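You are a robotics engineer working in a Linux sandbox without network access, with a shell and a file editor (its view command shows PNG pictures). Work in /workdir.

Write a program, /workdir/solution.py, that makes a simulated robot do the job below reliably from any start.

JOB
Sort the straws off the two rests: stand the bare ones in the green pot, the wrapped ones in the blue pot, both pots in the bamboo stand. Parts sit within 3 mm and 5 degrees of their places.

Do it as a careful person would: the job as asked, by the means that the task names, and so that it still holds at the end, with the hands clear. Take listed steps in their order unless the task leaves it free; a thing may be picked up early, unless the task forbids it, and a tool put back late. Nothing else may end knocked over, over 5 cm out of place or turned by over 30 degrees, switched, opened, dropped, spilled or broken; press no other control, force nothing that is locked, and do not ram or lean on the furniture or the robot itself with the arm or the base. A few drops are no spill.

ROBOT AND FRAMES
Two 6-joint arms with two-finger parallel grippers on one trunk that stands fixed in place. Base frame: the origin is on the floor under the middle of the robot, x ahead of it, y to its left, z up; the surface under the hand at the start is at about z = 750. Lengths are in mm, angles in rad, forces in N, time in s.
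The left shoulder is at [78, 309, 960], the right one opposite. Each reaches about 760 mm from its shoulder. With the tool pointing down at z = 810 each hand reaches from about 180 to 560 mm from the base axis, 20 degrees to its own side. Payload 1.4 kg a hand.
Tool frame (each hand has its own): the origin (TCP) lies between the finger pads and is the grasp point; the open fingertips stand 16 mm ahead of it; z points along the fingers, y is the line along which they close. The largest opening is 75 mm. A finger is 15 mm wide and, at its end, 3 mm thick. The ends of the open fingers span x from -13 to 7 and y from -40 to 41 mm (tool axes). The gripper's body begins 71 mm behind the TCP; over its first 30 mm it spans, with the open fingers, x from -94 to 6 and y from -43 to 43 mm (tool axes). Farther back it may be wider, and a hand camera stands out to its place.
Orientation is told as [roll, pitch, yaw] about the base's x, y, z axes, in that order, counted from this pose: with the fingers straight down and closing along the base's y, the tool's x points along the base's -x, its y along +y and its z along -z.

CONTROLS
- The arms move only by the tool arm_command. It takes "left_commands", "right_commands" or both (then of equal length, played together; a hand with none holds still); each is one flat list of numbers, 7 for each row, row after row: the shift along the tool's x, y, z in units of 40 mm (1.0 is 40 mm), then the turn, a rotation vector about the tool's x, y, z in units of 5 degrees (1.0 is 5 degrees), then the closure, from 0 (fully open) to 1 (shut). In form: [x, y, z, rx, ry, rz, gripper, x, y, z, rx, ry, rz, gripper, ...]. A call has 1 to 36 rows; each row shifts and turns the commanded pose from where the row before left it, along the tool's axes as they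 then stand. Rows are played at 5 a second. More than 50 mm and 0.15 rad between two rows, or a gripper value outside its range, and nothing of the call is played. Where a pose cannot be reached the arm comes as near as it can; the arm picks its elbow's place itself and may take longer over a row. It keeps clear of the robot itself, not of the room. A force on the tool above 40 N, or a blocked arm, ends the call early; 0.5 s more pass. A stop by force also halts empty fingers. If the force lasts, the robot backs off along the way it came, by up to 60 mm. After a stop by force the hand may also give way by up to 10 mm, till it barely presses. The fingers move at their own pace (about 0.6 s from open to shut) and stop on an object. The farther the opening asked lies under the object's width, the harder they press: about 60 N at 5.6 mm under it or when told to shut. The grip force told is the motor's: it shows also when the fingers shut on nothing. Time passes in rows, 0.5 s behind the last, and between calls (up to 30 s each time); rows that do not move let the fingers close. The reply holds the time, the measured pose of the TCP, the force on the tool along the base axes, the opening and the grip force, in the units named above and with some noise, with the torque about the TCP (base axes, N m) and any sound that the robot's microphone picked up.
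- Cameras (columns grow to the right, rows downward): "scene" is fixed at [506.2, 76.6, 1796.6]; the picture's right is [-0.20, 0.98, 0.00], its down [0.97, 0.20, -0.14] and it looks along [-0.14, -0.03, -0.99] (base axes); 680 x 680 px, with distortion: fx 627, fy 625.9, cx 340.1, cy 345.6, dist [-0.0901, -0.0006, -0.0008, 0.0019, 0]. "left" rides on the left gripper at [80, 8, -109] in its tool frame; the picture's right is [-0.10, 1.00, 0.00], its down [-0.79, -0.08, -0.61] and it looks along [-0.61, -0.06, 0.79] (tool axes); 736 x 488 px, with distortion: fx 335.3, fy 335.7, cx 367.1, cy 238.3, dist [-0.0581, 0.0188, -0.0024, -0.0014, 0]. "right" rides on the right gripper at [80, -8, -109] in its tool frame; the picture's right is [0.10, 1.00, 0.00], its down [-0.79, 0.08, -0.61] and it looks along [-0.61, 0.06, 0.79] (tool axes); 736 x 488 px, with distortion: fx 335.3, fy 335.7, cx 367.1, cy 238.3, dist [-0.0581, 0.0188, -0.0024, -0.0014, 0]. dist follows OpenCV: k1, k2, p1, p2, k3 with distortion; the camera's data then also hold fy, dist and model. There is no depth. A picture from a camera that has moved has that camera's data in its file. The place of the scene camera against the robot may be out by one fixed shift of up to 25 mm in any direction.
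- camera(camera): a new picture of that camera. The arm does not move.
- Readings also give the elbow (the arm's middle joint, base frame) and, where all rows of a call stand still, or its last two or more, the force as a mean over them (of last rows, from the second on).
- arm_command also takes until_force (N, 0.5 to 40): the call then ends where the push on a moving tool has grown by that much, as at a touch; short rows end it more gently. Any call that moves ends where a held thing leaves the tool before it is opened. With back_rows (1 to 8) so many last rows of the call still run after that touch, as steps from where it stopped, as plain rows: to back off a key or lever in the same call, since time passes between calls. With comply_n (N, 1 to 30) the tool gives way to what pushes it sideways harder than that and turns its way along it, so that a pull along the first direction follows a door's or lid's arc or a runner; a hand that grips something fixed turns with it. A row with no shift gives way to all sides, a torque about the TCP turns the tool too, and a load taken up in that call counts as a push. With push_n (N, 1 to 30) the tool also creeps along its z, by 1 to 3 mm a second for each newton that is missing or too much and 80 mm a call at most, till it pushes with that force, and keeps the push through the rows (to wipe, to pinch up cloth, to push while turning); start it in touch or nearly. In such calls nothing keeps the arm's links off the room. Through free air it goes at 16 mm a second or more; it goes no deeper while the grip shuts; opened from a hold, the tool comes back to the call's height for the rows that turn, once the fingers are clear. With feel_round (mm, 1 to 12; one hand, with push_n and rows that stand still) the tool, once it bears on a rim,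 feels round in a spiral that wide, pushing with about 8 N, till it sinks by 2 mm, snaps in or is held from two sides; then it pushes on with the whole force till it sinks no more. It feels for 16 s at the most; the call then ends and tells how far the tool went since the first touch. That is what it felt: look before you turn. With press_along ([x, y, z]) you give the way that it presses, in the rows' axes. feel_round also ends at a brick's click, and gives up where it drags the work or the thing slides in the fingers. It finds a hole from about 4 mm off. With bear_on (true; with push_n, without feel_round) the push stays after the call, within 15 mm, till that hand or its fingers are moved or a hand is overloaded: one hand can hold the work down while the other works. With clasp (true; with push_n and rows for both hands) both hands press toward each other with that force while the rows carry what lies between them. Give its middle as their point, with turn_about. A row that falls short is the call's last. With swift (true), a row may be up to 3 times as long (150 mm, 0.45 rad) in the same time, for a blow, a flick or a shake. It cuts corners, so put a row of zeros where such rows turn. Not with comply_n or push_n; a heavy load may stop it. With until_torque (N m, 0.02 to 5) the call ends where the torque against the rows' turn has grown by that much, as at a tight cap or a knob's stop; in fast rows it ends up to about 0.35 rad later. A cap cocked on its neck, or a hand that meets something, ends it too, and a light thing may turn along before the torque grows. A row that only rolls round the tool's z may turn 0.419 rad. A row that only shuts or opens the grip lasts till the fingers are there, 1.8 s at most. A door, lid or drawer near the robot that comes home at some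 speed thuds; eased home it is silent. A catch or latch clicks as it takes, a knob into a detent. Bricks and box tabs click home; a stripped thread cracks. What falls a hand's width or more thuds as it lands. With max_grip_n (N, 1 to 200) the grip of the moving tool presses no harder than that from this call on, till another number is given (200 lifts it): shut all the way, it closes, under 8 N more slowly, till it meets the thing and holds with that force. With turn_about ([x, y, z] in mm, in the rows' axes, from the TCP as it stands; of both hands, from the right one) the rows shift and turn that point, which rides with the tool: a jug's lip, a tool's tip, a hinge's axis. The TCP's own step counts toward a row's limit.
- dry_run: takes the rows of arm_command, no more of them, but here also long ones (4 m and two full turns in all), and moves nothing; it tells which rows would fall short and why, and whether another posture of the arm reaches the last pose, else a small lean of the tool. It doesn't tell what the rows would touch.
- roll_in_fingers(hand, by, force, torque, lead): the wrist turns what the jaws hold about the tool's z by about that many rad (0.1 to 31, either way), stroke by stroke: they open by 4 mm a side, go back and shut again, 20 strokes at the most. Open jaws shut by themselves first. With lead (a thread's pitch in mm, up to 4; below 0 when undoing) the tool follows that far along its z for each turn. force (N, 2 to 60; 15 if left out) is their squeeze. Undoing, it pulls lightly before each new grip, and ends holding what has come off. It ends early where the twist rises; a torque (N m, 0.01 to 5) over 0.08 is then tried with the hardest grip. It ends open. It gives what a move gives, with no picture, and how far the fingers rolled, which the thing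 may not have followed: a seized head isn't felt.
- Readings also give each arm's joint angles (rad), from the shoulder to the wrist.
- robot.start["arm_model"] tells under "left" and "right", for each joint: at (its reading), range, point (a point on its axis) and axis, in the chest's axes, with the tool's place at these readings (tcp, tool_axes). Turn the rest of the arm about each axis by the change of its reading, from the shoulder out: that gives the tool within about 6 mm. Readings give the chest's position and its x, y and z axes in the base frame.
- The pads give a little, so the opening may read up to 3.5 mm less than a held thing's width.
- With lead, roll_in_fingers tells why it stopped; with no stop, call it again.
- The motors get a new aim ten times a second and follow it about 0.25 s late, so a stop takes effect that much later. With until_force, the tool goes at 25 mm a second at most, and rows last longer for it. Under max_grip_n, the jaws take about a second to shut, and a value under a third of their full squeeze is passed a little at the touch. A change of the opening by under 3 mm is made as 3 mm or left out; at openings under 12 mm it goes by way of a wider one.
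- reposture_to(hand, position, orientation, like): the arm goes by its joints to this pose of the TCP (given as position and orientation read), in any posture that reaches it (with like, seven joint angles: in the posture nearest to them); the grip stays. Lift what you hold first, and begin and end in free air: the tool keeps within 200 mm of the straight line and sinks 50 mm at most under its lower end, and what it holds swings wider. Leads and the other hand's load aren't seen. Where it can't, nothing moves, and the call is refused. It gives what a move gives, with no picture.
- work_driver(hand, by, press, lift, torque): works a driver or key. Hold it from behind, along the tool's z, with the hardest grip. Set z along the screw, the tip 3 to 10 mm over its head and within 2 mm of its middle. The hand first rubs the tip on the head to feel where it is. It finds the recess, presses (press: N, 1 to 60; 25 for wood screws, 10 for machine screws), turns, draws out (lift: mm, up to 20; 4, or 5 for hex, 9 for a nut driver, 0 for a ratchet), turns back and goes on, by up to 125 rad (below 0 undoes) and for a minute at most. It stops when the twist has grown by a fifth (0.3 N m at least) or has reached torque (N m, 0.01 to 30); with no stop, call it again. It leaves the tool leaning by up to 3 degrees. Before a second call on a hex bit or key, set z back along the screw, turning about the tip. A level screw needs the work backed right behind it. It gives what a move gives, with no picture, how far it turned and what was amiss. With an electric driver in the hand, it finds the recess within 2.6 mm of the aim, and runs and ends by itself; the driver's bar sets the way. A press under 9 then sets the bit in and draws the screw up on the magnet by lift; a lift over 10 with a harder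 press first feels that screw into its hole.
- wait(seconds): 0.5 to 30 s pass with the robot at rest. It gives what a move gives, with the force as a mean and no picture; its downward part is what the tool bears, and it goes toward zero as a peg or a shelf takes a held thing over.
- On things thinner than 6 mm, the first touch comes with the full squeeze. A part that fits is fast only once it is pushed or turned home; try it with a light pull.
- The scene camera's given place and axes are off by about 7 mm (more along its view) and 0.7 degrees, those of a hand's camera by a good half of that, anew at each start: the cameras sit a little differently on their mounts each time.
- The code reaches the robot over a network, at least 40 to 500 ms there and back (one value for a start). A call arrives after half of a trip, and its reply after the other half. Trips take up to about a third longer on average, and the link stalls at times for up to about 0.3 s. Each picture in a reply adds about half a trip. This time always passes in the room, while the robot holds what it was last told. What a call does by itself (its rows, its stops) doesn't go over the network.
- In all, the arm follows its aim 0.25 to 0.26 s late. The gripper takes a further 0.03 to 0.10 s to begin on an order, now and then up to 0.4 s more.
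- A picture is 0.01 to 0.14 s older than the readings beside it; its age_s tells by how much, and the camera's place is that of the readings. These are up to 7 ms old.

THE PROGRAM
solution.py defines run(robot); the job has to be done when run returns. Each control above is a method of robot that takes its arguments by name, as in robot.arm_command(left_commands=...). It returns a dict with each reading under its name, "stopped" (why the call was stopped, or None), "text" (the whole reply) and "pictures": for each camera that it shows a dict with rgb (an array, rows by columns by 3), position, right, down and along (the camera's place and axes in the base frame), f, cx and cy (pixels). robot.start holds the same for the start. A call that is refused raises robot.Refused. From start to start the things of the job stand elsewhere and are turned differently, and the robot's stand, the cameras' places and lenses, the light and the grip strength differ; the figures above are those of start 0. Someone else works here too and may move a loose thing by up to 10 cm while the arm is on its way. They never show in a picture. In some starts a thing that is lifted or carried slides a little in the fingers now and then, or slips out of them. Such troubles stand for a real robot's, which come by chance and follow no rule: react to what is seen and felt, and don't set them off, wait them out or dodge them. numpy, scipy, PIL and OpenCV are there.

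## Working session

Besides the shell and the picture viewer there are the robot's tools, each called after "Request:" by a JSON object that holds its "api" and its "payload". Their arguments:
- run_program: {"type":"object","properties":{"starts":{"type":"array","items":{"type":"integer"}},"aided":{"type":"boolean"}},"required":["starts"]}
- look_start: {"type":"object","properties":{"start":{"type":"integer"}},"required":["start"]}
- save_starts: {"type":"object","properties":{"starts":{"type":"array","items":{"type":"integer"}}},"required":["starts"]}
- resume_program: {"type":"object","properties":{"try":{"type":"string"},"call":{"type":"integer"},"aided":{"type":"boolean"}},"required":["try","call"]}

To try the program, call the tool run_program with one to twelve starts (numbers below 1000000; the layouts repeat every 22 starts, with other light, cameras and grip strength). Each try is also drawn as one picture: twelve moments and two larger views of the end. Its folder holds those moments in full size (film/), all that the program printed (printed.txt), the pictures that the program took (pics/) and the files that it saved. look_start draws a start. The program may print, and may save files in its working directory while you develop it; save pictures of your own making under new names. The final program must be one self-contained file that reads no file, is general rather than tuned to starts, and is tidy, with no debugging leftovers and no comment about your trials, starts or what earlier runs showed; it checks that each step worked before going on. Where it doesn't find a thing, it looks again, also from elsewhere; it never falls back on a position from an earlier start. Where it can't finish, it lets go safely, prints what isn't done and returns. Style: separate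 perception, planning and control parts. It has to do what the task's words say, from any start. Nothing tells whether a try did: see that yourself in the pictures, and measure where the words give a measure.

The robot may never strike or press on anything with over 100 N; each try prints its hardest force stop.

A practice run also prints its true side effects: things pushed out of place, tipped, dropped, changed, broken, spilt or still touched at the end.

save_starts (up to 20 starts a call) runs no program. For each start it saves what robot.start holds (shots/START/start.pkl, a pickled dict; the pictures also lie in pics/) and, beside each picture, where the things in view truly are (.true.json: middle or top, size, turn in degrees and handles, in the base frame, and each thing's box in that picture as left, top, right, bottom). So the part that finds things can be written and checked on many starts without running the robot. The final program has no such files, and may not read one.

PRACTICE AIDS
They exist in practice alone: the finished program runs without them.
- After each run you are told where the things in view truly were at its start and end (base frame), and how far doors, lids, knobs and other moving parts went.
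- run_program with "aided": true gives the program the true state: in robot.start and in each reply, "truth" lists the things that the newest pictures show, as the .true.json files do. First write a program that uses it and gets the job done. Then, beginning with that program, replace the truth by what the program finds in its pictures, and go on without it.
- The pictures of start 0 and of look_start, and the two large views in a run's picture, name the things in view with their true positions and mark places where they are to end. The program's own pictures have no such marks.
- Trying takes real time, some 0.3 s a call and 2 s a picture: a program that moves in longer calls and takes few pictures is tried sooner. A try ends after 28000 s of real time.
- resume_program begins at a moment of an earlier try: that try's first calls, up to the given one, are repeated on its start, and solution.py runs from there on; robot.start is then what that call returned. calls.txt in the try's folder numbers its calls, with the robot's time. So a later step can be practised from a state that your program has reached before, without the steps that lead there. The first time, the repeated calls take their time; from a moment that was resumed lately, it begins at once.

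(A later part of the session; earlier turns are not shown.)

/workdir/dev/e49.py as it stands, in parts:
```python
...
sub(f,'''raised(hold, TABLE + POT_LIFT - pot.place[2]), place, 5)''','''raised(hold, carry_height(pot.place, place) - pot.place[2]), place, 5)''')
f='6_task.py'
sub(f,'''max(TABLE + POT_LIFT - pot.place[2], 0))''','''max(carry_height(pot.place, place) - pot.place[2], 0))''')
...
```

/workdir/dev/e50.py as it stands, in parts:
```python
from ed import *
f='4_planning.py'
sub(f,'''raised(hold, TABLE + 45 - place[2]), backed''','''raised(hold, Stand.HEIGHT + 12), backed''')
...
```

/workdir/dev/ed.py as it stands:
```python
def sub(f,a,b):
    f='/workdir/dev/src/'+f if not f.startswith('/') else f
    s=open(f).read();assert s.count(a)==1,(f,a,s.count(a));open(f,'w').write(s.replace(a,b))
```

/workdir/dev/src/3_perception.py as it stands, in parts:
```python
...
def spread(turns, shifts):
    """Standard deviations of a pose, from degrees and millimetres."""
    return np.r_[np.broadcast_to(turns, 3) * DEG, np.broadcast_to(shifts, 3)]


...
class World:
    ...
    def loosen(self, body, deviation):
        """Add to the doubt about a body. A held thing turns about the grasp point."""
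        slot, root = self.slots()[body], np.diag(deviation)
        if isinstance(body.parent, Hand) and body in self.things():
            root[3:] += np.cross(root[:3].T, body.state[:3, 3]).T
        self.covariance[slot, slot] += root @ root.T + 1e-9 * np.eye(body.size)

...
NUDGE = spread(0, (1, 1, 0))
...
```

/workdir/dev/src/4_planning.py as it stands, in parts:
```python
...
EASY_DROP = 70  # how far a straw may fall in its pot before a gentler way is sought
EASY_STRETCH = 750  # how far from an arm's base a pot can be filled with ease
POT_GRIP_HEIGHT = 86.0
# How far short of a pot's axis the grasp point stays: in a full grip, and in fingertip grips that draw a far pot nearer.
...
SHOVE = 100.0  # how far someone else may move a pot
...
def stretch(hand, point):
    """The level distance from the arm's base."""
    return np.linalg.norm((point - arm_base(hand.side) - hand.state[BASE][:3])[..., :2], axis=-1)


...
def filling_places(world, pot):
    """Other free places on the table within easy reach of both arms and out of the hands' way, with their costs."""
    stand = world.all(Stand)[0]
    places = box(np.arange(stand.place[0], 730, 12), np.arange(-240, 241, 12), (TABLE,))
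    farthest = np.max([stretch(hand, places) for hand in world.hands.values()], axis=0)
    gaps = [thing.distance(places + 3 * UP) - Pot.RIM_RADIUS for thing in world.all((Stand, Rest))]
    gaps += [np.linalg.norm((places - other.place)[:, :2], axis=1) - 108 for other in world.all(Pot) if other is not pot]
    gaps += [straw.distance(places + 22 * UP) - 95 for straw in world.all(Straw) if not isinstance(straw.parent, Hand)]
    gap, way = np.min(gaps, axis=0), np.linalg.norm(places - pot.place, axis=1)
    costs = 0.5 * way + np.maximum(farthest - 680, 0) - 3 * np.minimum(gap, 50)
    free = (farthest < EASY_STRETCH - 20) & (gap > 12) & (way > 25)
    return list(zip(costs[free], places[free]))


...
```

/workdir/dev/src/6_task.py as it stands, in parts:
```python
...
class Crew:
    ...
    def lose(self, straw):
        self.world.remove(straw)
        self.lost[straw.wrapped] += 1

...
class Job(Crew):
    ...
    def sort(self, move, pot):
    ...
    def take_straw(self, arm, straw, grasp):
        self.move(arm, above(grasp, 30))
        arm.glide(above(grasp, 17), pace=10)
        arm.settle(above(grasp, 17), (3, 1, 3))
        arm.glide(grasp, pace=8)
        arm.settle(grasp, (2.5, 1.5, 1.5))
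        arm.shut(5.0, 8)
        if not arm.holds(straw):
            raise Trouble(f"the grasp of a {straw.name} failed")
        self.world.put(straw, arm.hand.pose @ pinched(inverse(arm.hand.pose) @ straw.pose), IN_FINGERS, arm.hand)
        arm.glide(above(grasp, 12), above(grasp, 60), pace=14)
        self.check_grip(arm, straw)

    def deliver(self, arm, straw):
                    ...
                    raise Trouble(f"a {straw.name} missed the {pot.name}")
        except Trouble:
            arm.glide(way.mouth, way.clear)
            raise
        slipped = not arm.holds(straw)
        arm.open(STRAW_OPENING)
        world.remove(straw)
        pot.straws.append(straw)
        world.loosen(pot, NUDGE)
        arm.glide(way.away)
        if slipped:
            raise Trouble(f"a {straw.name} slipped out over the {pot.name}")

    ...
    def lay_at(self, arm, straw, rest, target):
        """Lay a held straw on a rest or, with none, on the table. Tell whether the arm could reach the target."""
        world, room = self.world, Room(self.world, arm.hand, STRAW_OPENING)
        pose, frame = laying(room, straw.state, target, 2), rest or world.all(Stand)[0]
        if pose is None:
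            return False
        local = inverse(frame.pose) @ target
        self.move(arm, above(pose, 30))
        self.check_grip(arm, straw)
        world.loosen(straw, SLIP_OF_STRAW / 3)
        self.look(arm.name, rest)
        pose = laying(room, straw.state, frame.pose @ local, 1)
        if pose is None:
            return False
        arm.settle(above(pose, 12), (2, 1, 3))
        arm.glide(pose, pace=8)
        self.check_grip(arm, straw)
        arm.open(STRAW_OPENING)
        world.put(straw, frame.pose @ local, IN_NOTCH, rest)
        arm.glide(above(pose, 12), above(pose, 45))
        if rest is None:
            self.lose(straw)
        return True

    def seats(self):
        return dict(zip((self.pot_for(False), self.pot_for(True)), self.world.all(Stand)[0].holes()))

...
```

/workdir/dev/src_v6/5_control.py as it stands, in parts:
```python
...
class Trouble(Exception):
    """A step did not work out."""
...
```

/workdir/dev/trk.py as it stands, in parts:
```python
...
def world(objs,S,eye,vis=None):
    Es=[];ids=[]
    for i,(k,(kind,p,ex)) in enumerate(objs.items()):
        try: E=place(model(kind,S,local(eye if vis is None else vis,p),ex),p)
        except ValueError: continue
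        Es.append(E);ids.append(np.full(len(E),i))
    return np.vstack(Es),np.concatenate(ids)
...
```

```bash
cd /workdir/dev; sed -n 283,328p src/3_perception.py; cat ed.py; cat sum.sh; cat s.sh; timeout 500 python mc.py n 0 22 | cut -c1-230
```

```text
            columns = np.clip(((draws @ slopes.T - offsets[0]) * 2).round().astype(int), 0, len(offsets) - 1)
            scores = support[rows, columns].mean(1) - 0.02 * (draws ** 2).sum(1)
            best = draws[np.argsort(-scores)[:40]]
            mean, scatter = best[:10].mean(0), 1.5 * np.cov(best.T)
        return mean @ ways

    def _nearest_edges(self, view, outline, widths):
        offsets, steps = view.steps(outline.pixels, outline.normals, outline.channels, 12)
        peaks = (steps[:, 1:-1] >= steps[:, :-2]) & (steps[:, 1:-1] >= steps[:, 2:])
        nearness = np.exp(-0.5 * (offsets[1:-1] / widths[:, None]) ** 2)
        best = (steps[:, 1:-1] * peaks * nearness).argmax(1) + 1
        before, peak, after = (steps[np.arange(len(steps)), best + k] for k in (-1, 0, 1))
        offset = offsets[best] + 0.5 * np.clip(0.5 * (before - after) / np.minimum(before - 2 * peak + after, -1e-6), -1, 1)
        return offset, (peak > self.EDGE_STEP) & (abs(offset) < 1.5 * widths)


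FOUND, WELL_FOUND = 0.45, 0.6  # shares of its edges that show a thing to be where it was expected
ON_TABLE = spread((0, 0, 3), (6, 6, 0))
ON_STAND = spread((2, 2, 0), (6, 6, 1))
SET_DOWN = spread((1.5, 1.5, 0), 2)
IN_NOTCH = spread((0.1, 0, 0.4), (0.7, 6, 0.2))
FLAT, PROPPED = spread((0, 0, 2), (4, 4, 0)), spread((1.5, 1.5, 2), (5, 5, 2.5))
IN_FINGERS = spread((0.5, 1.5, 0.5), (1.5, 0.4, 1.5))
SLIP_OF_STRAW = spread((0, 6, 0), (0, 0, 1))
SLIP_OF_POT = spread((0.7, 2.5, 0.3), (3, 0.3, 2))
NUDGE = spread(0, (1, 1, 0))
STRAY_HINT, STRAY_PLAIN = 1.8, 3.5  # scores worth a closer look, if a straw is missing and if none is
GLARE = 210  # on a brighter ground, white paper hardly stands out
WORK_AREA = ((200.0, 900.0), (-700.0, 700.0))
TOP_STEP, RIDGE_STEP = 2.5, 2.0  # mm to a pixel in views laid flat


def top_view(view, hidden, height, area, channel=GREY, step=TOP_STEP):
    """The view laid flat on a level plane: values, where they are not hidden, and the plane's points."""
    xs, ys = np.meshgrid(np.arange(*area[0], step), np.arange(*area[1], step), indexing="ij")
    points = np.stack([xs, ys, np.full(xs.shape, TABLE + height)], -1)
    return view.sample(channel, view.project(points)).astype(np.float32), view.shows(points, hidden), points


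def cover(world, view, things=()):
    """The pixels that the arms and the given things cover."""
    solids = [(thing.pose, part) for thing in things for part in thing.parts]
    for hand in world.hands.values():
        own = view.camera.parent is hand
        solids += [(hand.pose, part) for part in (hand.parts[:-3] if own else hand.parts)]
        solids += [] if own else hand.links(hand.joints)
def sub(f,a,b):
    f='/workdir/dev/src/'+f if not f.startswith('/') else f
    s=open(f).read();assert s.count(a)==1,(f,a,s.count(a));open(f,'w').write(s.replace(a,b))
#!/bin/bash
# brief of runs matching a prefix
for d in /workdir/runs/$1*; do echo "== $(basename $d): $(tail -1 $d/printed.txt | cut -c1-150) | $(tail -1 $d/dev.txt)"; echo -n "   "; grep '^SORT\|^POT' $d/dev.txt | awk '/^SORT/{printf "%s%s%s%s ",substr($3,1,1),substr($4,1,1),$7,($8=="relay"?"R":"")} /^POT/{printf "P%s%s ",substr($3,1,1),substr($5,1,1)}'; echo; grep 'TROUBLE\|#\|stray\|placed\|Error' $d/dev.txt | cut -c1-130 | head -${2:-14} | tr '\n' ';' | sed 's/  */ /g'; echo; done
#!/bin/bash
# s.sh run from to : log lines between two call numbers
awk -v a=$2 -v b=$3 '{for(i=1;i<=3;i++) if($i ~ /^[0-9]+$/){n=$i;break}} n>=a && n<=b' /workdir/runs/$1/dev.txt | sed 's/array//g' | cut -c1-${4:-190}
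0 0 ok  l0/38 l0/38 l0/38 l0/38 r5/38 r5/38 r5/38 r5/44 r5/44 r10/50 l0/38 l0/38 Bl@67 Gr@67 13s
1 1 ok  l0/38 l0/38 l0/38 l5/38 r5/38 r10/38 r15/44 r5/44 r10/50 r20/62 l0/38 R l0/44 Gr@67 Bl@67 15s
2 2 ok  l0/38 l0/38 l0/38 l0/38 r5/38 r5/38 r10/38 r5/44 r10/44 r15/56 l0/38 l0/38 Gr@67 Bl@67 11s
3 3 ok  r0/38 r0/38 r0/38 l5/38 l10/38 l10/38 l15/44 l5/44 l15/56 r0/38 r0/38 r5/44 Gr@67 Bl@67 11s
4 4 ok  l0/38 l0/38 l0/38 l5/38 r0/38 r0/38 r5/38 r0/38 r0/38 r5/38 l0/38 l5/38 Gr@70 Bl@67 11s
5 5 ok  r15/44 r15/44 r15/44 l25/56 l25/56 l25/56 l25/56 r15/50 r15/50 r15/50 R l15/62 R l15/62 Gr@67 Bl@67 17s
6 6 ok  B[723   0]r@64 G[ 639 -144]r@64 l10/44 l10/44 l15/50 l20/56 r10/38 R r5/44 R r5/44 r10/44 r15/56 l10/44 l15/56 R r0/44 Gr@64 Bl@67 22s
7 7 ok  l0/38 l0/38 l0/38 r5/38 r5/38 r5/38 R l0/44 l0/38 r5/44 r10/44 r10/44 R l0/44 Gr@70 Bl@67 20s
8 8 ok  r10/38 r10/38 r10/38 l10/44 l10/44 l10/44 l15/44 l10/44 l10/50 r10/50 r10/50 r15/56 Bl@67 Gr@70 11s
9 9 ok  r5/38 r5/38 r10/38 l5/38 l5/38 l5/38 l5/38 l5/44 l5/44 r5/44 r5/50 r15/50 Gr@70 Bl@70 11s
10 10 ok  l20/56 l25/56 l25/56 R l15/56 R r15/68 R r15/68 R r15/68 l20/62 l25/62 R r20/56 R r20/56 R r20/56 Gr@64 Bl@67 36s
11 11 ok  G[675 -72]r@64 l15/50 l15/50 l20/56 l20/56 R r20/62 R r20/62 R r20/62 l15/62 R l10/50 R r20/62 R r20/62 R r20/62 Gr@67 Bl@67 36s
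12 12 ok  l0/38 l0/38 l0/38 l0/38 r5/38 r5/38 r5/38 r5/38 r5/38 r10/44 l0/38 l0/38 Gr@67 Bl@70 13s
13 13 ok  G[ 627 -120]r@67 l20/56 l20/56 l20/56 l20/56 R r15/56 R r15/56 R r15/56 l20/62 l20/62 R r15/62 R r15/62 R r15/62 Gr@67 Bl@67 39s
14 14 ok  r5/38 r5/38 r10/38 l5/38 l5/38 l5/38 l10/44 l5/38 l10/44 r5/44 r5/44 r10/44 Gr@67 Bl@64 13s
15 15 ok  r5/38 r5/38 r5/38 l10/38 l10/38 l10/38 l15/44 l10/44 l10/50 r5/44 r5/44 r5/44 Gr@67 Bl@67 12s
16 16 ok  r5/38 r5/38 r5/38 l5/38 l5/38 l5/38 l10/38 l5/38 l5/44 r5/38 r5/38 R r0/44 Gr@67 Bl@64 14s
17 17 ok  r5/38 r10/38 r15/44 l20/56 l25/56 l30/50 R l10/50 r5/44 r5/44 r20/62 R l10/56 R l10/56 Gr@67 Bl@67 20s
18 18 ok  B[601 -36]r@64 G[ 565 -168]r@64 r5/38 r10/38 r10/38 l10/38 l15/44 l15/44 l20/56 l10/50 l15/62 r10/44 r10/44 r10/44 Gr@67 Bl@67 24s
19 19 ok  r0/38 r0/38 r0/38 l0/38 l0/38 l0/38 l0/38 l0/38 l0/38 r0/38 r0/38 r0/38 Gr@70 Bl@70 13s
20 20 ok  G[ 553 -216]r@64 r5/38 r10/38 r10/38 l10/44 l15/50 l15/50 l20/56 l10/50 l20/56 r5/44 r10/44 r15/56 Gr@67 Bl@67 14s
21 21 ok  l5/38 l5/38 l5/38 l10/44 r10/38 r15/44 r15/44 r10/50 r10/56 r15/62 l5/44 l5/44 Gr@70 Bl@67 11s
```

```bash
cd /workdir/dev; cp -r src src_v7; cat > e51.py <<'E'
from ed import *
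sub('4_planning.py','''EASY_STRETCH = 750  # how far from an arm's base a pot can be filled with ease
''','''EASY_STRETCH, FULL_STRETCH = 750, 775  # how far from an arm's base a pot can be filled with ease, and grasped at all
''')
sub('4_planning.py','''    farthest = np.max([stretch(hand, places) for hand in world.hands.values()], axis=0)
''','''    nearest, farthest = np.sort([stretch(hand, places) for hand in world.hands.values()], axis=0)
''')
sub('4_planning.py','''    costs = 0.5 * way + np.maximum(farthest - 680, 0) - 3 * np.minimum(gap, 50)
''','''    strain = np.maximum(farthest - 680, 0) + 1.5 * np.maximum(nearest + SHOVE - FULL_STRETCH, 0)
    costs = 0.5 * way + strain - 3 * np.minimum(gap, 50)
''')
sub('3_perception.py','''NUDGE = spread(0, (1, 1, 0))
''','''NUDGE_OF_POT = spread(0, (1, 1, 0))
NUDGE_OF_REST = spread((0, 0, 0.15), (0.4, 0.4, 0))
''')
sub('6_task.py','world.loosen(pot, NUDGE)','world.loosen(pot, NUDGE_OF_POT)')
sub('6_task.py','''            raise Trouble(f"the grasp of a {straw.name} failed")
''','''            raise Trouble(f"the grasp of a {straw.name} failed")
        if straw.parent is not None:
            self.world.loosen(straw.parent, NUDGE_OF_REST)
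''')
E
python e51.py; for n in 6 10 11 13 18 20; do python mc.py n $n $((n+1)) | cut -c1-200; done
```

```text
6 6 ok  B[663 -72]r@64 G[ 603 -180]r@70 l10/44 l10/44 l15/50 l20/56 r10/38 R r5/44 R r5/44 r10/44 r15/62 l10/50 l15/62 R r0/44 Gr@70 Bl@67 27s
10 10 ok  l20/56 l25/56 l25/56 R l15/56 R r15/68 R r15/68 R r15/68 l20/62 l25/62 R r20/56 R r20/56 R r20/56 Gr@64 Bl@67 38s
11 11 ok  G[675 -72]r@64 l15/50 l15/50 l20/56 l20/56 R r20/62 R r20/62 R r20/62 l15/62 R l10/50 R r20/62 R r20/62 R r20/62 Gr@67 Bl@67 39s
13 13 ok  G[ 627 -120]r@67 l20/56 l20/56 l20/56 l20/56 R r15/56 R r15/56 R r15/56 l20/62 l20/62 R r15/62 R r15/62 R r15/62 Gr@67 Bl@67 38s
18 18 ok  B[601 -36]r@64 G[ 565 -168]r@64 r5/38 r10/38 r10/38 l10/38 l15/44 l15/44 l20/56 l10/50 l15/62 r10/44 r10/44 r10/44 Gr@67 Bl@67 25s
20 20 ok  G[ 553 -216]r@64 r5/38 r10/38 r10/38 l10/44 l15/50 l15/50 l20/56 l10/50 l20/56 r5/44 r10/44 r15/56 Gr@67 Bl@67 13s
```

```bash
cd /workdir/dev; cat > e52.py <<'E'
from ed import *
sub('6_task.py','''        if rest is None:
            self.lose(straw)
        return True
''','''        if rest is None:
            self.lose(straw)
        else:
            world.loosen(rest, NUDGE_OF_REST)
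        return True
''')
E
python e52.py; python build.py harness.py; python chk.py
```

```text
undefined inject run
unused ['sys']
```

Request:
{"api": "run_program", "payload": {"starts": [138,161,162,164,165,167,171,172,174,177,181,182]}}

```text
start 138: the program ran to its end; ended at 945 s after 465 calls; force stops 0; side effects: none; picture: runs/019_start138/film.png
truly, at the start (base frame, mm): green paper pot middle [631.0, -262.0, 824.0], turned 39.0 degrees; bare straw middle [483.0, 135.0, 771.0], turned -92.0 degrees; bare straw middle [480.0, 228.0, 771.0], turned -92.0 degrees; bare straw middle [487.0, -415.0, 771.0], turned -71.0 degrees; bare straw middle [517.0, -503.0, 771.0], turned -71.0 degrees; bare straw middle [470.0, 73.0, 771.0], turned -92.0 degrees; bare straw middle [507.0, -441.0, 771.0], turned -71.0 degrees; bare straw middle [470.0, 167.0, 771.0], turned -92.0 degrees; blue paper pot middle [734.0, -100.0, 824.0], turned 34.0 degrees; sleeved straw middle [484.0, 197.0, 772.0], turned -92.0 degrees; sleeved straw middle [541.0, -527.0, 772.0], turned -71.0 degrees; sleeved straw middle [474.0, 104.0, 772.0], turned -92.0 degrees; sleeved straw middle [491.0, -380.0, 772.0], turned -71.0 degrees; sleeved straw middle [517.0, -470.0, 772.0], turned -71.0 degrees; straw rest middle [509.0, -456.0, 761.0], turned -71.0 degrees; straw rest middle [477.0, 151.0, 761.0], turned -92.0 degrees
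truly, at the end (base frame, mm): green paper pot middle [495.0, -193.0, 832.0], turned 32.0 degrees; bare straw middle [492.0, -213.0, 857.0], turned -136.0 degrees; bare straw middle [513.0, -175.0, 860.0], turned -145.0 degrees; bare straw middle [512.0, -199.0, 858.0], turned -102.0 degrees; bare straw middle [504.0, -208.0, 857.0], turned -89.0 degrees; bare straw middle [500.0, -214.0, 859.0], turned -138.0 degrees; bare straw middle [512.0, -191.0, 856.0], turned -96.0 degrees; bare straw middle [512.0, -207.0, 859.0], turned -140.0 degrees; blue paper pot middle [496.0, -68.0, 832.0], turned 47.0 degrees; sleeved straw middle [506.0, -48.0, 868.0], turned -105.0 degrees; sleeved straw middle [503.0, -56.0, 868.0], turned -75.0 degrees; sleeved straw middle [498.0, -47.0, 867.0], turned -115.0 degrees; sleeved straw middle [520.0, -60.0, 870.0], turned -62.0 degrees; sleeved straw middle [511.0, -55.0, 866.0], turned -108.0 degrees; straw rest middle [509.0, -457.0, 761.0], turned -71.0 degrees
Trouble: the blue pot is not where it was
Done.

start 161: the program ran to its end; ended at 848 s after 413 calls; force stops 0; side effects: none; picture: runs/019_start161/film.png
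truly, at the start (base frame, mm): green paper pot middle [541.0, -33.0, 824.0], turned 179.0 degrees; bare straw middle [423.0, 230.0, 771.0], turned -92.0 degrees; bare straw middle [419.0, 323.0, 771.0], turned -92.0 degrees; bare straw middle [461.0, -229.0, 771.0], turned -87.0 degrees; bare straw middle [466.0, -322.0, 771.0], turned -87.0 degrees; bare straw middle [411.0, 168.0, 771.0], turned -92.0 degrees; bare straw middle [472.0, -259.0, 771.0], turned -87.0 degrees; bare straw middle [410.0, 261.0, 771.0], turned -92.0 degrees; blue paper pot middle [553.0, 81.0, 824.0], turned 164.0 degrees; sleeved straw middle [424.0, 292.0, 772.0], turned -92.0 degrees; sleeved straw middle [482.0, -352.0, 772.0], turned -87.0 degrees; sleeved straw middle [415.0, 199.0, 772.0], turned -92.0 degrees; sleeved straw middle [474.0, -197.0, 772.0], turned -87.0 degrees; sleeved straw middle [474.0, -290.0, 772.0], turned -87.0 degrees; straw rest middle [470.0, -275.0, 761.0], turned -87.0 degrees; bamboo stand middle [395.0, -30.0, 765.0], turned -90.0 degrees
truly, at the end (base frame, mm): green paper pot middle [396.0, -92.0, 832.0], turned 174.0 degrees; bare straw middle [412.0, -105.0, 859.0], turned -132.0 degrees; bare straw middle [416.0, -99.0, 859.0], turned -143.0 degrees; bare straw middle [407.0, -89.0, 858.0], turned -61.0 degrees; bare straw middle [415.0, -86.0, 858.0], turned -70.0 degrees; bare straw middle [403.0, -82.0, 858.0], turned -139.0 degrees; bare straw middle [407.0, -76.0, 857.0], turned -64.0 degrees; bare straw middle [409.0, -111.0, 860.0], turned -136.0 degrees; blue paper pot middle [393.0, 34.0, 832.0], turned 126.0 degrees; sleeved straw middle [402.0, 9.0, 870.0], turned -147.0 degrees; sleeved straw middle [406.0, 19.0, 866.0],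 turned -74.0 degrees; sleeved straw middle [405.0, 26.0, 867.0], turned -155.0 degrees; sleeved straw middle [413.0, 22.0, 869.0], turned -109.0 degrees; sleeved straw middle [415.0, 31.0, 867.0], turned -100.0 degrees; straw rest middle [417.0, 245.0, 761.0], turned -92.0 degrees; straw rest middle [470.0, -275.0, 761.0], turned -87.0 degrees
Done.

start 162: the program ran to its end; ended at 783 s after 366 calls; force stops 0; side effects: none; picture: runs/019_start162/film.png
truly, at the start (base frame, mm): green paper pot middle [665.0, -51.0, 824.0], turned 24.0 degrees; bare straw middle [494.0, 283.0, 771.0], turned -85.0 degrees; bare straw middle [480.0, 375.0, 771.0], turned -85.0 degrees; bare straw middle [480.0, -223.0, 771.0], turned -97.0 degrees; bare straw middle [469.0, -315.0, 771.0], turned -97.0 degrees; bare straw middle [489.0, 220.0, 771.0], turned -85.0 degrees; bare straw middle [486.0, -255.0, 771.0], turned -97.0 degrees; bare straw middle [478.0, 312.0, 771.0], turned -85.0 degrees; blue paper pot middle [625.0, 118.0, 824.0], turned -59.0 degrees; sleeved straw middle [488.0, 344.0, 772.0], turned -85.0 degrees; sleeved straw middle [480.0, -348.0, 772.0], turned -97.0 degrees; sleeved straw middle [489.0, 251.0, 772.0], turned -85.0 degrees; sleeved straw middle [499.0, -194.0, 772.0], turned -97.0 degrees; sleeved straw middle [483.0, -286.0, 772.0], turned -97.0 degrees; bamboo stand middle [445.0, 20.0, 765.0], turned -90.0 degrees; straw rest middle [482.0, -270.0, 761.0], turned -97.0 degrees
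truly, at the end (base frame, mm): green paper pot middle [445.0, -43.0, 832.0], turned 56.0 degrees; bare straw middle [442.0, -23.0, 858.0], turned -85.0 degrees; bare straw middle [461.0, -50.0, 857.0], turned -86.0 degrees; bare straw middle [450.0, -21.0, 859.0], turned -40.0 degrees; bare straw middle [463.0, -27.0, 860.0], turned -32.0 degrees; bare straw middle [449.0, -28.0, 859.0], turned -85.0 degrees; bare straw middle [436.0, -21.0, 859.0], turned -41.0 degrees; bare straw middle [455.0, -31.0, 857.0], turned -65.0 degrees; blue paper pot middle [444.0, 84.0, 832.0], turned -81.0 degrees; sleeved straw middle [420.0, 92.0, 870.0], turned -126.0 degrees; sleeved straw middle [430.0, 69.0, 867.0], turned -76.0 degrees; sleeved straw middle [417.0, 85.0, 870.0], turned -150.0 degrees; sleeved straw middle [426.0, 82.0, 865.0], turned -73.0 degrees; sleeved straw middle [423.0, 74.0, 868.0], turned -70.0 degrees; straw rest middle [482.0, -270.0, 761.0], turned -97.0 degrees
Done.

start 164: the program ran to its end; ended at 419 s after 222 calls; force stops 0; side effects: none; picture: runs/019_start164/film.png
truly, at the start (base frame, mm): green paper pot middle [630.0, -97.0, 824.0], turned -33.0 degrees; bare straw middle [541.0, 179.0, 771.0], turned -90.0 degrees; bare straw middle [535.0, 272.0, 771.0], turned -90.0 degrees; bare straw middle [557.0, -276.0, 771.0], turned -94.0 degrees; bare straw middle [551.0, -369.0, 771.0], turned -94.0 degrees; bare straw middle [531.0, 117.0, 771.0], turned -90.0 degrees; bare straw middle [565.0, -308.0, 771.0], turned -94.0 degrees; bare straw middle [527.0, 210.0, 771.0], turned -90.0 degrees; blue paper pot middle [726.0, 36.0, 824.0], turned -158.0 degrees; sleeved straw middle [541.0, 241.0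, 772.0], turned -90.0 degrees; sleeved straw middle [564.0, -401.0, 772.0], turned -94.0 degrees; sleeved straw middle [534.0, 148.0, 772.0], turned -90.0 degrees; sleeved straw middle [574.0, -246.0, 772.0], turned -94.0 degrees; sleeved straw middle [564.0, -339.0, 772.0], turned -94.0 degrees; bamboo stand middle [495.0, -80.0, 765.0], turned -90.0 degrees; straw rest middle [562.0, -323.0, 761.0], turned -94.0 degrees
truly, at the end (base frame, mm): green paper pot middle [630.0, -97.0, 824.0], turned -33.0 degrees; bare straw middle [541.0, 179.0, 771.0], turned -90.0 degrees; bare straw middle [535.0, 272.0, 771.0], turned -90.0 degrees; bare straw middle [557.0, -276.0, 771.0], turned -94.0 degrees; bare straw middle [551.0, -369.0, 771.0], turned -94.0 degrees; bare straw middle [531.0, 117.0, 771.0], turned -90.0 degrees; bare straw middle [565.0, -308.0, 771.0], turned -94.0 degrees; bare straw middle [527.0, 210.0, 771.0], turned -90.0 degrees; sleeved straw middle [541.0, 241.0, 772.0], turned -90.0 degrees; sleeved straw middle [564.0, -401.0, 772.0], turned -94.0 degrees; sleeved straw middle [534.0, 148.0, 772.0], turned -90.0 degrees; sleeved straw middle [574.0, -246.0, 772.0], turned -94.0 degrees; sleeved straw middle [564.0, -339.0, 772.0], turned -94.0 degrees
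Trouble: the blue pot is not where it was
Trouble: the blue pot cannot be found
Trouble: the blue pot cannot be found
Trouble: the blue pot cannot be found
Trouble: the blue pot cannot be found
Trouble: the blue pot cannot be found
Trouble: the blue pot cannot be found
Trouble: the blue pot cannot be found
Trouble: the blue pot cannot be found
Not done: a bare straw is not in its pot; a wrapped straw is not in its pot; a bare straw is not in its pot; a bare straw is not in its pot; a wrapped straw is not in its pot; a bare straw is not in its pot; a wrapped straw is not in its pot; a bare straw is not in its pot; a wrapped straw is not in its pot; a bare straw is not in its pot; a bare straw is not in its pot; a wrapped straw is not in its pot; the green pot is not in the stand; the blue pot is not in the stand; the result could not be checked.

start 165: the program ran to its end; ended at 1116 s after 473 calls; force stops 0; side effects: none; picture: runs/019_start165/film.png
truly, at the start (base frame, mm): green paper pot middle [721.0, -92.0, 824.0], turned -155.0 degrees; bare straw middle [522.0, 238.0, 771.0], turned -91.0 degrees; bare straw middle [517.0, 331.0, 771.0], turned -91.0 degrees; bare straw middle [559.0, -223.0, 771.0], turned -88.0 degrees; bare straw middle [562.0, -316.0, 771.0], turned -88.0 degrees; bare straw middle [510.0, 176.0, 771.0], turned -91.0 degrees; bare straw middle [570.0, -254.0, 771.0], turned -88.0 degrees; bare straw middle [508.0, 269.0, 771.0], turned -91.0 degrees; blue paper pot middle [625.0, 57.0, 824.0], turned 56.0 degrees; sleeved straw middle [522.0, 300.0, 772.0], turned -91.0 degrees; sleeved straw middle [578.0, -346.0, 772.0], turned -88.0 degrees; sleeved straw middle [514.0, 207.0, 772.0], turned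 -91.0 degrees; sleeved straw middle [572.0, -192.0, 772.0], turned -88.0 degrees; sleeved straw middle [571.0, -285.0, 772.0], turned -88.0 degrees; straw rest middle [568.0, -269.0, 761.0], turned -88.0 degrees; bamboo stand middle [495.0, -30.0, 765.0], turned -90.0 degrees
truly, at the end (base frame, mm): green paper pot middle [495.0, -92.0, 832.0], turned -175.0 degrees; bare straw middle [511.0, -102.0, 857.0], turned -154.0 degrees; bare straw middle [516.0, -97.0, 858.0], turned -118.0 degrees; bare straw middle [507.0, -92.0, 857.0], turned -79.0 degrees; bare straw middle [509.0, -84.0, 857.0], turned -68.0 degrees; bare straw middle [507.0, -108.0, 859.0], turned -168.0 degrees; bare straw middle [507.0, -78.0, 857.0], turned -91.0 degrees; bare straw middle [503.0, -116.0, 861.0], turned -149.0 degrees; blue paper pot middle [495.0, 33.0, 832.0], turned 63.0 degrees; sleeved straw middle [520.0, 32.0, 870.0], turned -105.0 degrees; sleeved straw middle [503.0, 11.0, 868.0], turned -43.0 degrees; sleeved straw middle [520.0, 24.0, 870.0], turned -101.0 degrees; sleeved straw middle [508.0, 27.0, 867.0], turned -55.0 degrees; sleeved straw middle [511.0, 18.0, 867.0], turned -53.0 degrees
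Done.

start 167: the program ran to its end; ended at 947 s after 428 calls; force stops 0; side effects: none; picture: runs/019_start167/film.png
truly, at the start (base frame, mm): green paper pot middle [704.0, -136.0, 824.0], turned -8.0 degrees; bare straw middle [529.0, 234.0, 771.0], turned -90.0 degrees; bare straw middle [523.0, 327.0, 771.0], turned -90.0 degrees; bare straw middle [543.0, -290.0, 771.0], turned -100.0 degrees; bare straw middle [528.0, -382.0, 771.0], turned -100.0 degrees; bare straw middle [518.0, 172.0, 771.0], turned -90.0 degrees; bare straw middle [548.0, -322.0, 771.0], turned -100.0 degrees; bare straw middle [515.0, 265.0, 771.0], turned -90.0 degrees; blue paper pot middle [692.0, 9.0, 824.0], turned 85.0 degrees; sleeved straw middle [528.0, 296.0, 772.0], turned -90.0 degrees; sleeved straw middle [537.0, -415.0, 772.0], turned -100.0 degrees; sleeved straw middle [521.0, 203.0, 772.0], turned -90.0 degrees; sleeved straw middle [563.0, -262.0, 772.0], turned -100.0 degrees; sleeved straw middle [543.0, -353.0, 772.0], turned -100.0 degrees; straw rest middle [523.0, 250.0, 761.0], turned -90.0 degrees; straw rest middle [543.0, -337.0, 761.0], turned -100.0 degrees
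truly, at the end (base frame, mm): green paper pot middle [495.0, -92.0, 832.0], turned -13.0 degrees; bare straw middle [514.0, -99.0, 858.0], turned -138.0 degrees; bare straw middle [488.0, -116.0, 861.0], turned -138.0 degrees; bare straw middle [509.0, -87.0, 856.0], turned -88.0 degrees; bare straw middle [504.0, -111.0, 859.0], turned -95.0 degrees; bare straw middle [478.0, -100.0, 859.0], turned -141.0 degrees; bare straw middle [509.0, -106.0, 858.0], turned -111.0 degrees; bare straw middle [478.0, -107.0, 859.0], turned -131.0 degrees; blue paper pot middle [495.0, 32.0, 832.0], turned 102.0 degrees; sleeved straw middle [516.0, 25.0, 868.0], turned -96.0 degrees; sleeved straw middle [475.0, 13.0, 871.0], turned -68.0 degrees; sleeved straw middle [511.0, 19.0, 866.0], turned -85.0 degrees; sleeved straw middle [488.0, 13.0, 866.0], turned -55.0 degrees; sleeved straw middle [467.0, 22.0, 872.0], turned -62.0 degrees
Done.

start 171: the program ran to its end; ended at 890 s after 433 calls; force stops 0; side effects: none; picture: runs/019_start171/film.png
truly, at the start (base frame, mm): green paper pot middle [606.0, -198.0, 824.0], turned 68.0 degrees; bare straw middle [529.0, 94.0, 771.0], turned -89.0 degrees; bare straw middle [521.0, 187.0, 771.0], turned -89.0 degrees; bare straw middle [453.0, -392.0, 771.0], turned -69.0 degrees; bare straw middle [486.0, -479.0, 771.0], turned -69.0 degrees; bare straw middle [520.0, 32.0, 772.0], turned -89.0 degrees; bare straw middle [473.0, -418.0, 771.0], turned -69.0 degrees; bare straw middle [514.0, 125.0, 771.0], turned -89.0 degrees; blue paper pot middle [642.0, -85.0, 824.0], turned 3.0 degrees; sleeved straw middle [527.0, 156.0, 772.0], turned -89.0 degrees; sleeved straw middle [511.0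, -503.0, 772.0], turned -69.0 degrees; sleeved straw middle [522.0, 63.0, 772.0], turned -89.0 degrees; sleeved straw middle [455.0, -358.0, 772.0], turned -69.0 degrees; sleeved straw middle [485.0, -447.0, 772.0], turned -69.0 degrees; straw rest middle [476.0, -433.0, 761.0], turned -69.0 degrees; bamboo stand middle [445.0, -130.0, 765.0], turned -90.0 degrees
truly, at the end (base frame, mm): green paper pot middle [445.0, -192.0, 832.0], turned 6.0 degrees; bare straw middle [464.0, -189.0, 857.0], turned 151.0 degrees; bare straw middle [439.0, -209.0, 857.0], turned 168.0 degrees; bare straw middle [466.0, -205.0, 861.0], turned -136.0 degrees; bare straw middle [459.0, -203.0, 857.0], turned -138.0 degrees; bare straw middle [445.0, -206.0, 859.0], turned -165.0 degrees; bare straw middle [450.0, -212.0, 859.0], turned -136.0 degrees; bare straw middle [452.0, -206.0, 860.0], turned 159.0 degrees; blue paper pot middle [445.0, -68.0, 832.0], turned -8.0 degrees; sleeved straw middle [419.0, -71.0, 870.0], turned -137.0 degrees; sleeved straw middle [461.0, -57.0, 866.0], turned -71.0 degrees; sleeved straw middle [464.0, -78.0, 868.0], turned -119.0 degrees; sleeved straw middle [469.0, -72.0, 869.0], turned -83.0 degrees; sleeved straw middle [468.0, -64.0, 868.0], turned -85.0 degrees; straw rest middle [476.0, -433.0, 761.0], turned -69.0 degrees
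Done.

start 172: the program ran to its end; ended at 580 s after 250 calls; force stops 0; side effects: none; picture: runs/019_start172/film.png
truly, at the start (base frame, mm): green paper pot middle [695.0, -161.0, 824.0], turned -153.0 degrees; bare straw middle [489.0, 180.0, 771.0], turned -91.0 degrees; bare straw middle [484.0, 273.0, 771.0], turned -91.0 degrees; bare straw middle [467.0, -321.0, 771.0], turned -95.0 degrees; bare straw middle [459.0, -414.0, 771.0], turned -95.0 degrees; bare straw middle [477.0, 118.0, 771.0], turned -91.0 degrees; bare straw middle [474.0, -353.0, 771.0], turned -95.0 degrees; bare straw middle [475.0, 211.0, 771.0], turned -91.0 degrees; blue paper pot middle [575.0, -99.0, 824.0], turned 8.0 degrees; sleeved straw middle [489.0, 242.0, 772.0], turned -91.0 degrees; sleeved straw middle [471.0, -446.0, 772.0], turned -95.0 degrees; sleeved straw middle [481.0, 149.0, 772.0], turned -91.0 degrees; sleeved straw middle [484.0, -292.0, 772.0], turned -95.0 degrees; sleeved straw middle [472.0, -384.0, 772.0], turned -95.0 degrees; straw rest middle [483.0, 195.0, 761.0], turned -91.0 degrees; straw rest middle [470.0, -368.0, 761.0], turned -95.0 degrees
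truly, at the end (base frame, mm): green paper pot middle [721.0, -2.0, 824.0], turned 129.0 degrees; bare straw middle [489.0, 180.0, 771.0], turned -91.0 degrees; bare straw middle [484.0, 273.0, 771.0], turned -91.0 degrees; bare straw middle [700.0, -10.0, 851.0], turned -63.0 degrees; bare straw middle [459.0, -414.0, 771.0], turned -95.0 degrees; bare straw middle [477.0, 118.0, 771.0], turned -91.0 degrees; bare straw middle [474.0, -353.0, 771.0], turned -95.0 degrees; bare straw middle [475.0, 211.0, 771.0], turned -91.0 degrees; blue paper pot middle [552.0, -203.0, 784.0], turned -55.0 degrees; sleeved straw middle [489.0, 242.0, 772.0], turned -91.0 degrees; sleeved straw middle [471.0, -446.0, 772.0], turned -95.0 degrees; sleeved straw middle [481.0, 149.0, 772.0], turned -91.0 degrees; sleeved straw middle [484.0, -292.0, 772.0], turned -95.0 degrees; sleeved straw middle [472.0, -384.0, 772.0], turned -95.0 degrees; straw rest middle [470.0, -368.0, 761.0], turned -95.0 degrees
Trouble: the blue pot is not where it was
Trouble: the blue pot cannot be found
Trouble: the blue pot cannot be found
Trouble: the blue pot cannot be found
Trouble: the blue pot cannot be found
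Trouble: the blue pot cannot be found
Trouble: the blue pot cannot be found
Trouble: the blue pot cannot be found
Trouble: the blue pot cannot be found
Not done: a wrapped straw is not in its pot; a bare straw is not in its pot; a wrapped straw is not in its pot; a bare straw is not in its pot; a wrapped straw is not in its pot; a bare straw is not in its pot; a wrapped straw is not in its pot; a bare straw is not in its pot; a bare straw is not in its pot; a wrapped straw is not in its pot; a bare straw is not in its pot; the green pot is not in the stand; the blue pot is not in the stand; the result could not be checked.

start 174: the program ran to its end; ended at 752 s after 389 calls; force stops 0; side effects: none; picture: runs/019_start174/film.png
truly, at the start (base frame, mm): green paper pot middle [623.0, -221.0, 824.0], turned -164.0 degrees; bare straw middle [494.0, 133.0, 771.0], turned -85.0 degrees; bare straw middle [481.0, 225.0, 771.0], turned -85.0 degrees; bare straw middle [453.0, -403.0, 771.0], turned -99.0 degrees; bare straw middle [438.0, -494.0, 771.0], turned -99.0 degrees; bare straw middle [489.0, 70.0, 771.0], turned -85.0 degrees; bare straw middle [458.0, -435.0, 771.0], turned -99.0 degrees; bare straw middle [478.0, 163.0, 771.0], turned -85.0 degrees; blue paper pot middle [616.0, -109.0, 824.0], turned 1.0 degrees; sleeved straw middle [489.0, 195.0, 772.0], turned -85.0 degrees; sleeved straw middle [448.0, -527.0, 772.0], turned -99.0 degrees; sleeved straw middle [489.0, 101.0, 772.0], turned -85.0 degrees; sleeved straw middle [472.0, -374.0, 772.0], turned -99.0 degrees; sleeved straw middle [453.0, -465.0, 772.0], turned -99.0 degrees; straw rest middle [453.0, -450.0, 761.0], turned -99.0 degrees; straw rest middle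 [487.0, 148.0, 761.0], turned -85.0 degrees
truly, at the end (base frame, mm): green paper pot middle [444.0, -192.0, 832.0], turned 144.0 degrees; bare straw middle [466.0, -190.0, 859.0], turned 175.0 degrees; bare straw middle [438.0, -169.0, 860.0], turned -166.0 degrees; bare straw middle [446.0, -213.0, 859.0], turned -122.0 degrees; bare straw middle [450.0, -188.0, 862.0], turned -129.0 degrees; bare straw middle [458.0, -184.0, 856.0], turned 174.0 degrees; bare straw middle [449.0, -206.0, 856.0], turned -122.0 degrees; bare straw middle [448.0, -172.0, 858.0], turned -163.0 degrees; blue paper pot middle [445.0, -68.0, 832.0], turned 1.0 degrees; sleeved straw middle [467.0, -78.0, 868.0], turned -121.0 degrees; sleeved straw middle [464.0, -55.0, 868.0], turned -87.0 degrees; sleeved straw middle [464.0, -70.0, 866.0], turned -126.0 degrees; sleeved straw middle [469.0, -62.0, 869.0], turned -69.0 degrees; sleeved straw middle [457.0, -50.0, 867.0], turned -70.0 degrees; straw rest middle [453.0, -450.0, 761.0], turned -99.0 degrees
Done.

start 177: the program ran to its end; ended at 733 s after 410 calls; force stops 0; side effects: none; picture: runs/019_start177/film.png
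truly, at the start (base frame, mm): green paper pot middle [686.0, -57.0, 824.0], turned 60.0 degrees; bare straw middle [424.0, 193.0, 771.0], turned -89.0 degrees; bare straw middle [416.0, 286.0, 771.0], turned -89.0 degrees; bare straw middle [471.0, -308.0, 771.0], turned -75.0 degrees; bare straw middle [495.0, -397.0, 771.0], turned -75.0 degrees; bare straw middle [415.0, 131.0, 772.0], turned -89.0 degrees; bare straw middle [488.0, -335.0, 771.0], turned -75.0 degrees; bare straw middle [409.0, 224.0, 771.0], turned -89.0 degrees; blue paper pot middle [633.0, 74.0, 824.0], turned 47.0 degrees; sleeved straw middle [422.0, 255.0, 772.0], turned -89.0 degrees; sleeved straw middle [517.0, -423.0, 772.0], turned -75.0 degrees; sleeved straw middle [417.0, 162.0, 772.0], turned -89.0 degrees; sleeved straw middle [477.0, -274.0, 772.0], turned -75.0 degrees; sleeved straw middle [497.0, -365.0, 772.0], turned -75.0 degrees; straw rest middle [417.0, 208.0, 761.0], turned -89.0 degrees; straw rest middle [490.0, -351.0, 761.0], turned -75.0 degrees
truly, at the end (base frame, mm): green paper pot middle [445.0, -94.0, 832.0], turned 73.0 degrees; bare straw middle [424.0, -93.0, 859.0], turned -107.0 degrees; bare straw middle [439.0, -118.0, 859.0], turned -109.0 degrees; bare straw middle [470.0, -95.0, 860.0], turned -51.0 degrees; bare straw middle [455.0, -84.0, 856.0], turned -55.0 degrees; bare straw middle [435.0, -81.0, 857.0], turned -107.0 degrees; bare straw middle [462.0, -96.0, 860.0], turned -54.0 degrees; bare straw middle [423.0, -104.0, 860.0], turned -107.0 degrees; blue paper pot middle [445.0, 32.0, 832.0], turned 39.0 degrees; sleeved straw middle [455.0, 19.0, 866.0], turned -146.0 degrees; sleeved straw middle [465.0, 38.0, 866.0], turned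 -73.0 degrees; sleeved straw middle [452.0, 12.0, 867.0], turned -115.0 degrees; sleeved straw middle [471.0, 26.0, 871.0], turned -70.0 degrees; sleeved straw middle [444.0, 58.0, 869.0], turned -69.0 degrees; straw rest middle [490.0, -350.0, 761.0], turned -75.0 degrees
Done.

start 181: the program ran to its end; ended at 834 s after 395 calls; force stops 0; side effects: none; picture: runs/019_start181/film.png
truly, at the start (base frame, mm): green paper pot middle [648.0, -75.0, 824.0], turned 127.0 degrees; bare straw middle [545.0, 234.0, 771.0], turned -93.0 degrees; bare straw middle [544.0, 327.0, 771.0], turned -93.0 degrees; bare straw middle [495.0, -295.0, 771.0], turned -96.0 degrees; bare straw middle [485.0, -388.0, 771.0], turned -96.0 degrees; bare straw middle [531.0, 172.0, 771.0], turned -93.0 degrees; bare straw middle [501.0, -327.0, 771.0], turned -96.0 degrees; bare straw middle [532.0, 265.0, 771.0], turned -93.0 degrees; blue paper pot middle [712.0, 56.0, 824.0], turned -99.0 degrees; sleeved straw middle [547.0, 296.0, 772.0], turned -93.0 degrees; sleeved straw middle [497.0, -420.0, 772.0], turned -96.0 degrees; sleeved straw middle [536.0, 203.0, 772.0], turned -93.0 degrees; sleeved straw middle [513.0, -266.0, 772.0], turned -96.0 degrees; sleeved straw middle [499.0, -358.0, 772.0], turned -96.0 degrees; straw rest middle [497.0, -342.0, 761.0], turned -96.0 degrees; straw rest middle [540.0, 249.0, 761.0], turned -93.0 degrees
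truly, at the end (base frame, mm): green paper pot middle [496.0, -92.0, 832.0], turned 99.0 degrees; bare straw middle [509.0, -99.0, 859.0], turned -170.0 degrees; bare straw middle [509.0, -88.0, 858.0], turned -146.0 degrees; bare straw middle [517.0, -101.0, 859.0], turned -106.0 degrees; bare straw middle [514.0, -77.0, 859.0], turned -114.0 degrees; bare straw middle [502.0, -100.0, 860.0], turned -147.0 degrees; bare straw middle [520.0, -93.0, 860.0], turned -96.0 degrees; bare straw middle [503.0, -108.0, 857.0], turned -162.0 degrees; blue paper pot middle [497.0, 32.0, 832.0], turned -101.0 degrees; sleeved straw middle [514.0, 45.0, 867.0], turned -103.0 degrees; sleeved straw middle [481.0, 52.0, 869.0], turned -83.0 degrees; sleeved straw middle [494.0, 59.0, 870.0], turned -114.0 degrees; sleeved straw middle [491.0, 48.0, 870.0], turned -76.0 degrees; sleeved straw middle [501.0, 48.0, 866.0], turned -60.0 degrees; straw rest middle [497.0, -343.0, 761.0], turned -96.0 degrees
Done.

start 182: the program ran to its end; ended at 854 s after 465 calls; force stops 0; side effects: none; picture: runs/019_start182/film.png
truly, at the start (base frame, mm): green paper pot middle [631.0, -262.0, 824.0], turned 39.0 degrees; bare straw middle [483.0, 135.0, 771.0], turned -92.0 degrees; bare straw middle [480.0, 228.0, 771.0], turned -92.0 degrees; bare straw middle [487.0, -415.0, 771.0], turned -71.0 degrees; bare straw middle [517.0, -503.0, 771.0], turned -71.0 degrees; bare straw middle [470.0, 73.0, 771.0], turned -92.0 degrees; bare straw middle [507.0, -441.0, 771.0], turned -71.0 degrees; bare straw middle [470.0, 167.0, 771.0], turned -92.0 degrees; blue paper pot middle [734.0, -100.0, 824.0], turned 34.0 degrees; sleeved straw middle [484.0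, 197.0, 772.0], turned -92.0 degrees; sleeved straw middle [541.0, -527.0, 772.0], turned -71.0 degrees; sleeved straw middle [474.0, 104.0, 772.0], turned -92.0 degrees; sleeved straw middle [491.0, -380.0, 772.0], turned -71.0 degrees; sleeved straw middle [517.0, -470.0, 772.0], turned -71.0 degrees; straw rest middle [477.0, 151.0, 761.0], turned -92.0 degrees; straw rest middle [509.0, -456.0, 761.0], turned -71.0 degrees
truly, at the end (base frame, mm): green paper pot middle [496.0, -193.0, 832.0], turned 39.0 degrees; bare straw middle [477.0, -200.0, 859.0], turned -137.0 degrees; bare straw middle [478.0, -212.0, 861.0], turned -96.0 degrees; bare straw middle [517.0, -184.0, 860.0], turned -84.0 degrees; bare straw middle [510.0, -191.0, 856.0], turned -95.0 degrees; bare straw middle [490.0, -211.0, 857.0], turned -148.0 degrees; bare straw middle [514.0, -197.0, 858.0], turned -76.0 degrees; bare straw middle [475.0, -187.0, 859.0], turned -132.0 degrees; blue paper pot middle [495.0, -68.0, 832.0], turned 28.0 degrees; sleeved straw middle [489.0, -93.0, 870.0], turned -128.0 degrees; sleeved straw middle [476.0, -75.0, 867.0], turned -83.0 degrees; sleeved straw middle [486.0, -85.0, 866.0], turned -133.0 degrees; sleeved straw middle [467.0, -74.0, 871.0], turned -78.0 degrees; sleeved straw middle [479.0, -82.0, 867.0], turned -100.0 degrees; straw rest middle [509.0, -457.0, 761.0], turned -71.0 degrees
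Done.
```

```bash
cd /workdir/dev; ./sum.sh 019 6; ./s.sh 019_start164 0 110 | head -70
```

```text
== 019_start138: Done. | cpu 133 calls 465
   Pbr Pgr Pbr lb44 lb50 lb50 lb56 rb38 rb44 rb56 rw44 lw56 lw56 rw44R rw44 rw44R rw44 Pgl Pbl 
TROUBLE 37 the blue pot is not where it was; placed [-5.6 0. 0.4]; placed [ 0.4 -0.3 0.1]; placed [ 0.5 -0.3 0.3]; placed [ 1.2 -0.8 0.1];
== 019_start161: Done. | cpu 109 calls 413
   lb38 lb38 lb38 rb38 rb38 rb38 lb44R lb44 lw38 rw44 rw44 rw44 lw44R lw44 Pgr Pbl 
 placed [0.9 0.4 0.5]; placed [-1. 0.8 0.6];
== 019_start162: Done. | cpu 110 calls 366
   rb38 rb38 rb38 lb50 lb50 lb50 lb50 lw56 lw56 rw50 rw50 rw56 Pgr Pbl 
 placed [-0.3 -0.3 0.3]; placed [-1. 1.4 0.3];
== 019_start164: Not done: a bare straw is not in its pot; a wrapped straw is not in its pot; a bare straw is not in its pot; a bare straw is not in its pot; a wrapped | cpu 66 calls 222
   Pbl 
TROUBLE 68 the blue pot is not where it was; # 72 None ['heard: thud'];TROUBLE 89 the blue pot cannot be found;TROUBLE 108 the blue pot cannot be found;TROUBLE 127 the blue pot cannot be found;TROUBLE 146 the blue pot cannot be found;
== 019_start165: Done. | cpu 135 calls 473
   Pgr lb50 lb50 lb50 lb56 rb62R rb62 rb62R rb62 rb62R rb62 lw62 lw62 rw62R rw62 rw62R rw62 rw62R rw62 Pgr Pbl 
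 placed [-0.6 0.8 0.2]; placed [-0.1 0.2 0.3]; placed [0.4 0.3 0.2];
== 019_start167: Done. | cpu 129 calls 428
   Pgr lb56 lb56 lb50 lb56 rb56R rb56 rb56R rb56 rb56R rb56 rw56 rw56 lw62 lw62 rw62R rw62 Pgr Pbl 
 placed [1.1 1.7 0.1]; placed [0.4 0.6 0.2]; placed [ 0.1 -0.9 0.3];
== 019_start171: Done. | cpu 112 calls 433
   rb38 rb38 rb44 lb56 lb56 lb56 lb50R lb50 lw68 rw44 rw44 rw44R rw44 lw56R lw56 Pgr Pbl 
 placed [-0.5 0.9 0.3]; placed [ 0.2 -0.6 0.2];
== 019_start172: Not done: a wrapped straw is not in its pot; a bare straw is not in its pot; a wrapped straw is not in its pot; a bare straw is not in its pot; a wrap | cpu 75 calls 250
   Pgr rb38 rb38 
 placed [ 0.2 -1.1 0.2];TROUBLE 88 the blue pot is not where it was;TROUBLE 110 the blue pot cannot be found;TROUBLE 130 the blue pot cannot be found;TROUBLE 150 the blue pot cannot be found;TROUBLE 170 the blue pot cannot be found;
== 019_start174: Done. | cpu 104 calls 389
   Pgr lb38 lb44 lb50 lb56 rb38 rb38 rb38 rw44 rw50 rw62 lw50 lw62 Pgr Pbl 
 placed [0.9 2.2 0.3]; placed [-1.4 1. 0.4]; placed [ 0.5 -0.7 0.2];
== 019_start177: Done. | cpu 101 calls 410
   lb38 lb38 lb38 lb38 rb38 rb38 rb44 rw50 rw56 rw62 lw38 lw62 lw44 Pgr Pbl 
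 placed [ 0.8 -1.5 0.4]; placed [0. 0.2 0.1];
== 019_start181: Done. | cpu 104 calls 395
   rb38 rb38 rb44 lb56 lb50 lb56 lb56 lw62 lw56 lw68 rw50 rw50 rw50 Pgr Pbl 
 placed [1.4 0.5 0. ]; placed [ 2.2 -0.1 0.2];
== 019_start182: Done. | cpu 122 calls 465
   Pbr Pgr lb44 lb50 lb50 lb56 rb38 rb44 rb44R rb44 rw44 rw62 lw50 lw62 rw44R rw44 Pgr Pbl 
 placed [-2.1 0.5 0.4]; placed [-0.7 0.4 0.3]; placed [ 1.1 -0.3 0.3]; placed [ 0.3 -0.1 0.3];
  found stand [484.2 -94.9 750. ]
  found rest [521.  180.7 750. ]
  found rest [ 548.  -326.9  750. ]
  found pot [614.5 -99.7 750. ]
  found pot [709.5  33.7 750. ]
POT 33 blue pot left [703.6   0.  750. ]
  36 left blue_pot=1.00 
  38 left blue_pot=1.00 
  40 left blue_pot=0.94 
  shut 46 66.2 18.8
  51 right *blue_pot=1.00 stand=1.00 bare_straw=0.05 
  58 right *blue_pot=1.00 stand=1.00 bare_straw=0.14 
  64 right *blue_pot=1.00 stand=1.00 bare_straw=0.05 
  67 left blue_pot=0.41 
TROUBLE 68 the blue pot is not where it was
RECOVER 68
STOCK 68
   # 72 None ['heard: thud']
TROUBLE 89 the blue pot cannot be found
RECOVER 89
STOCK 89
TROUBLE 108 the blue pot cannot be found
RECOVER 108
STOCK 108
cpu 66 calls 222
```

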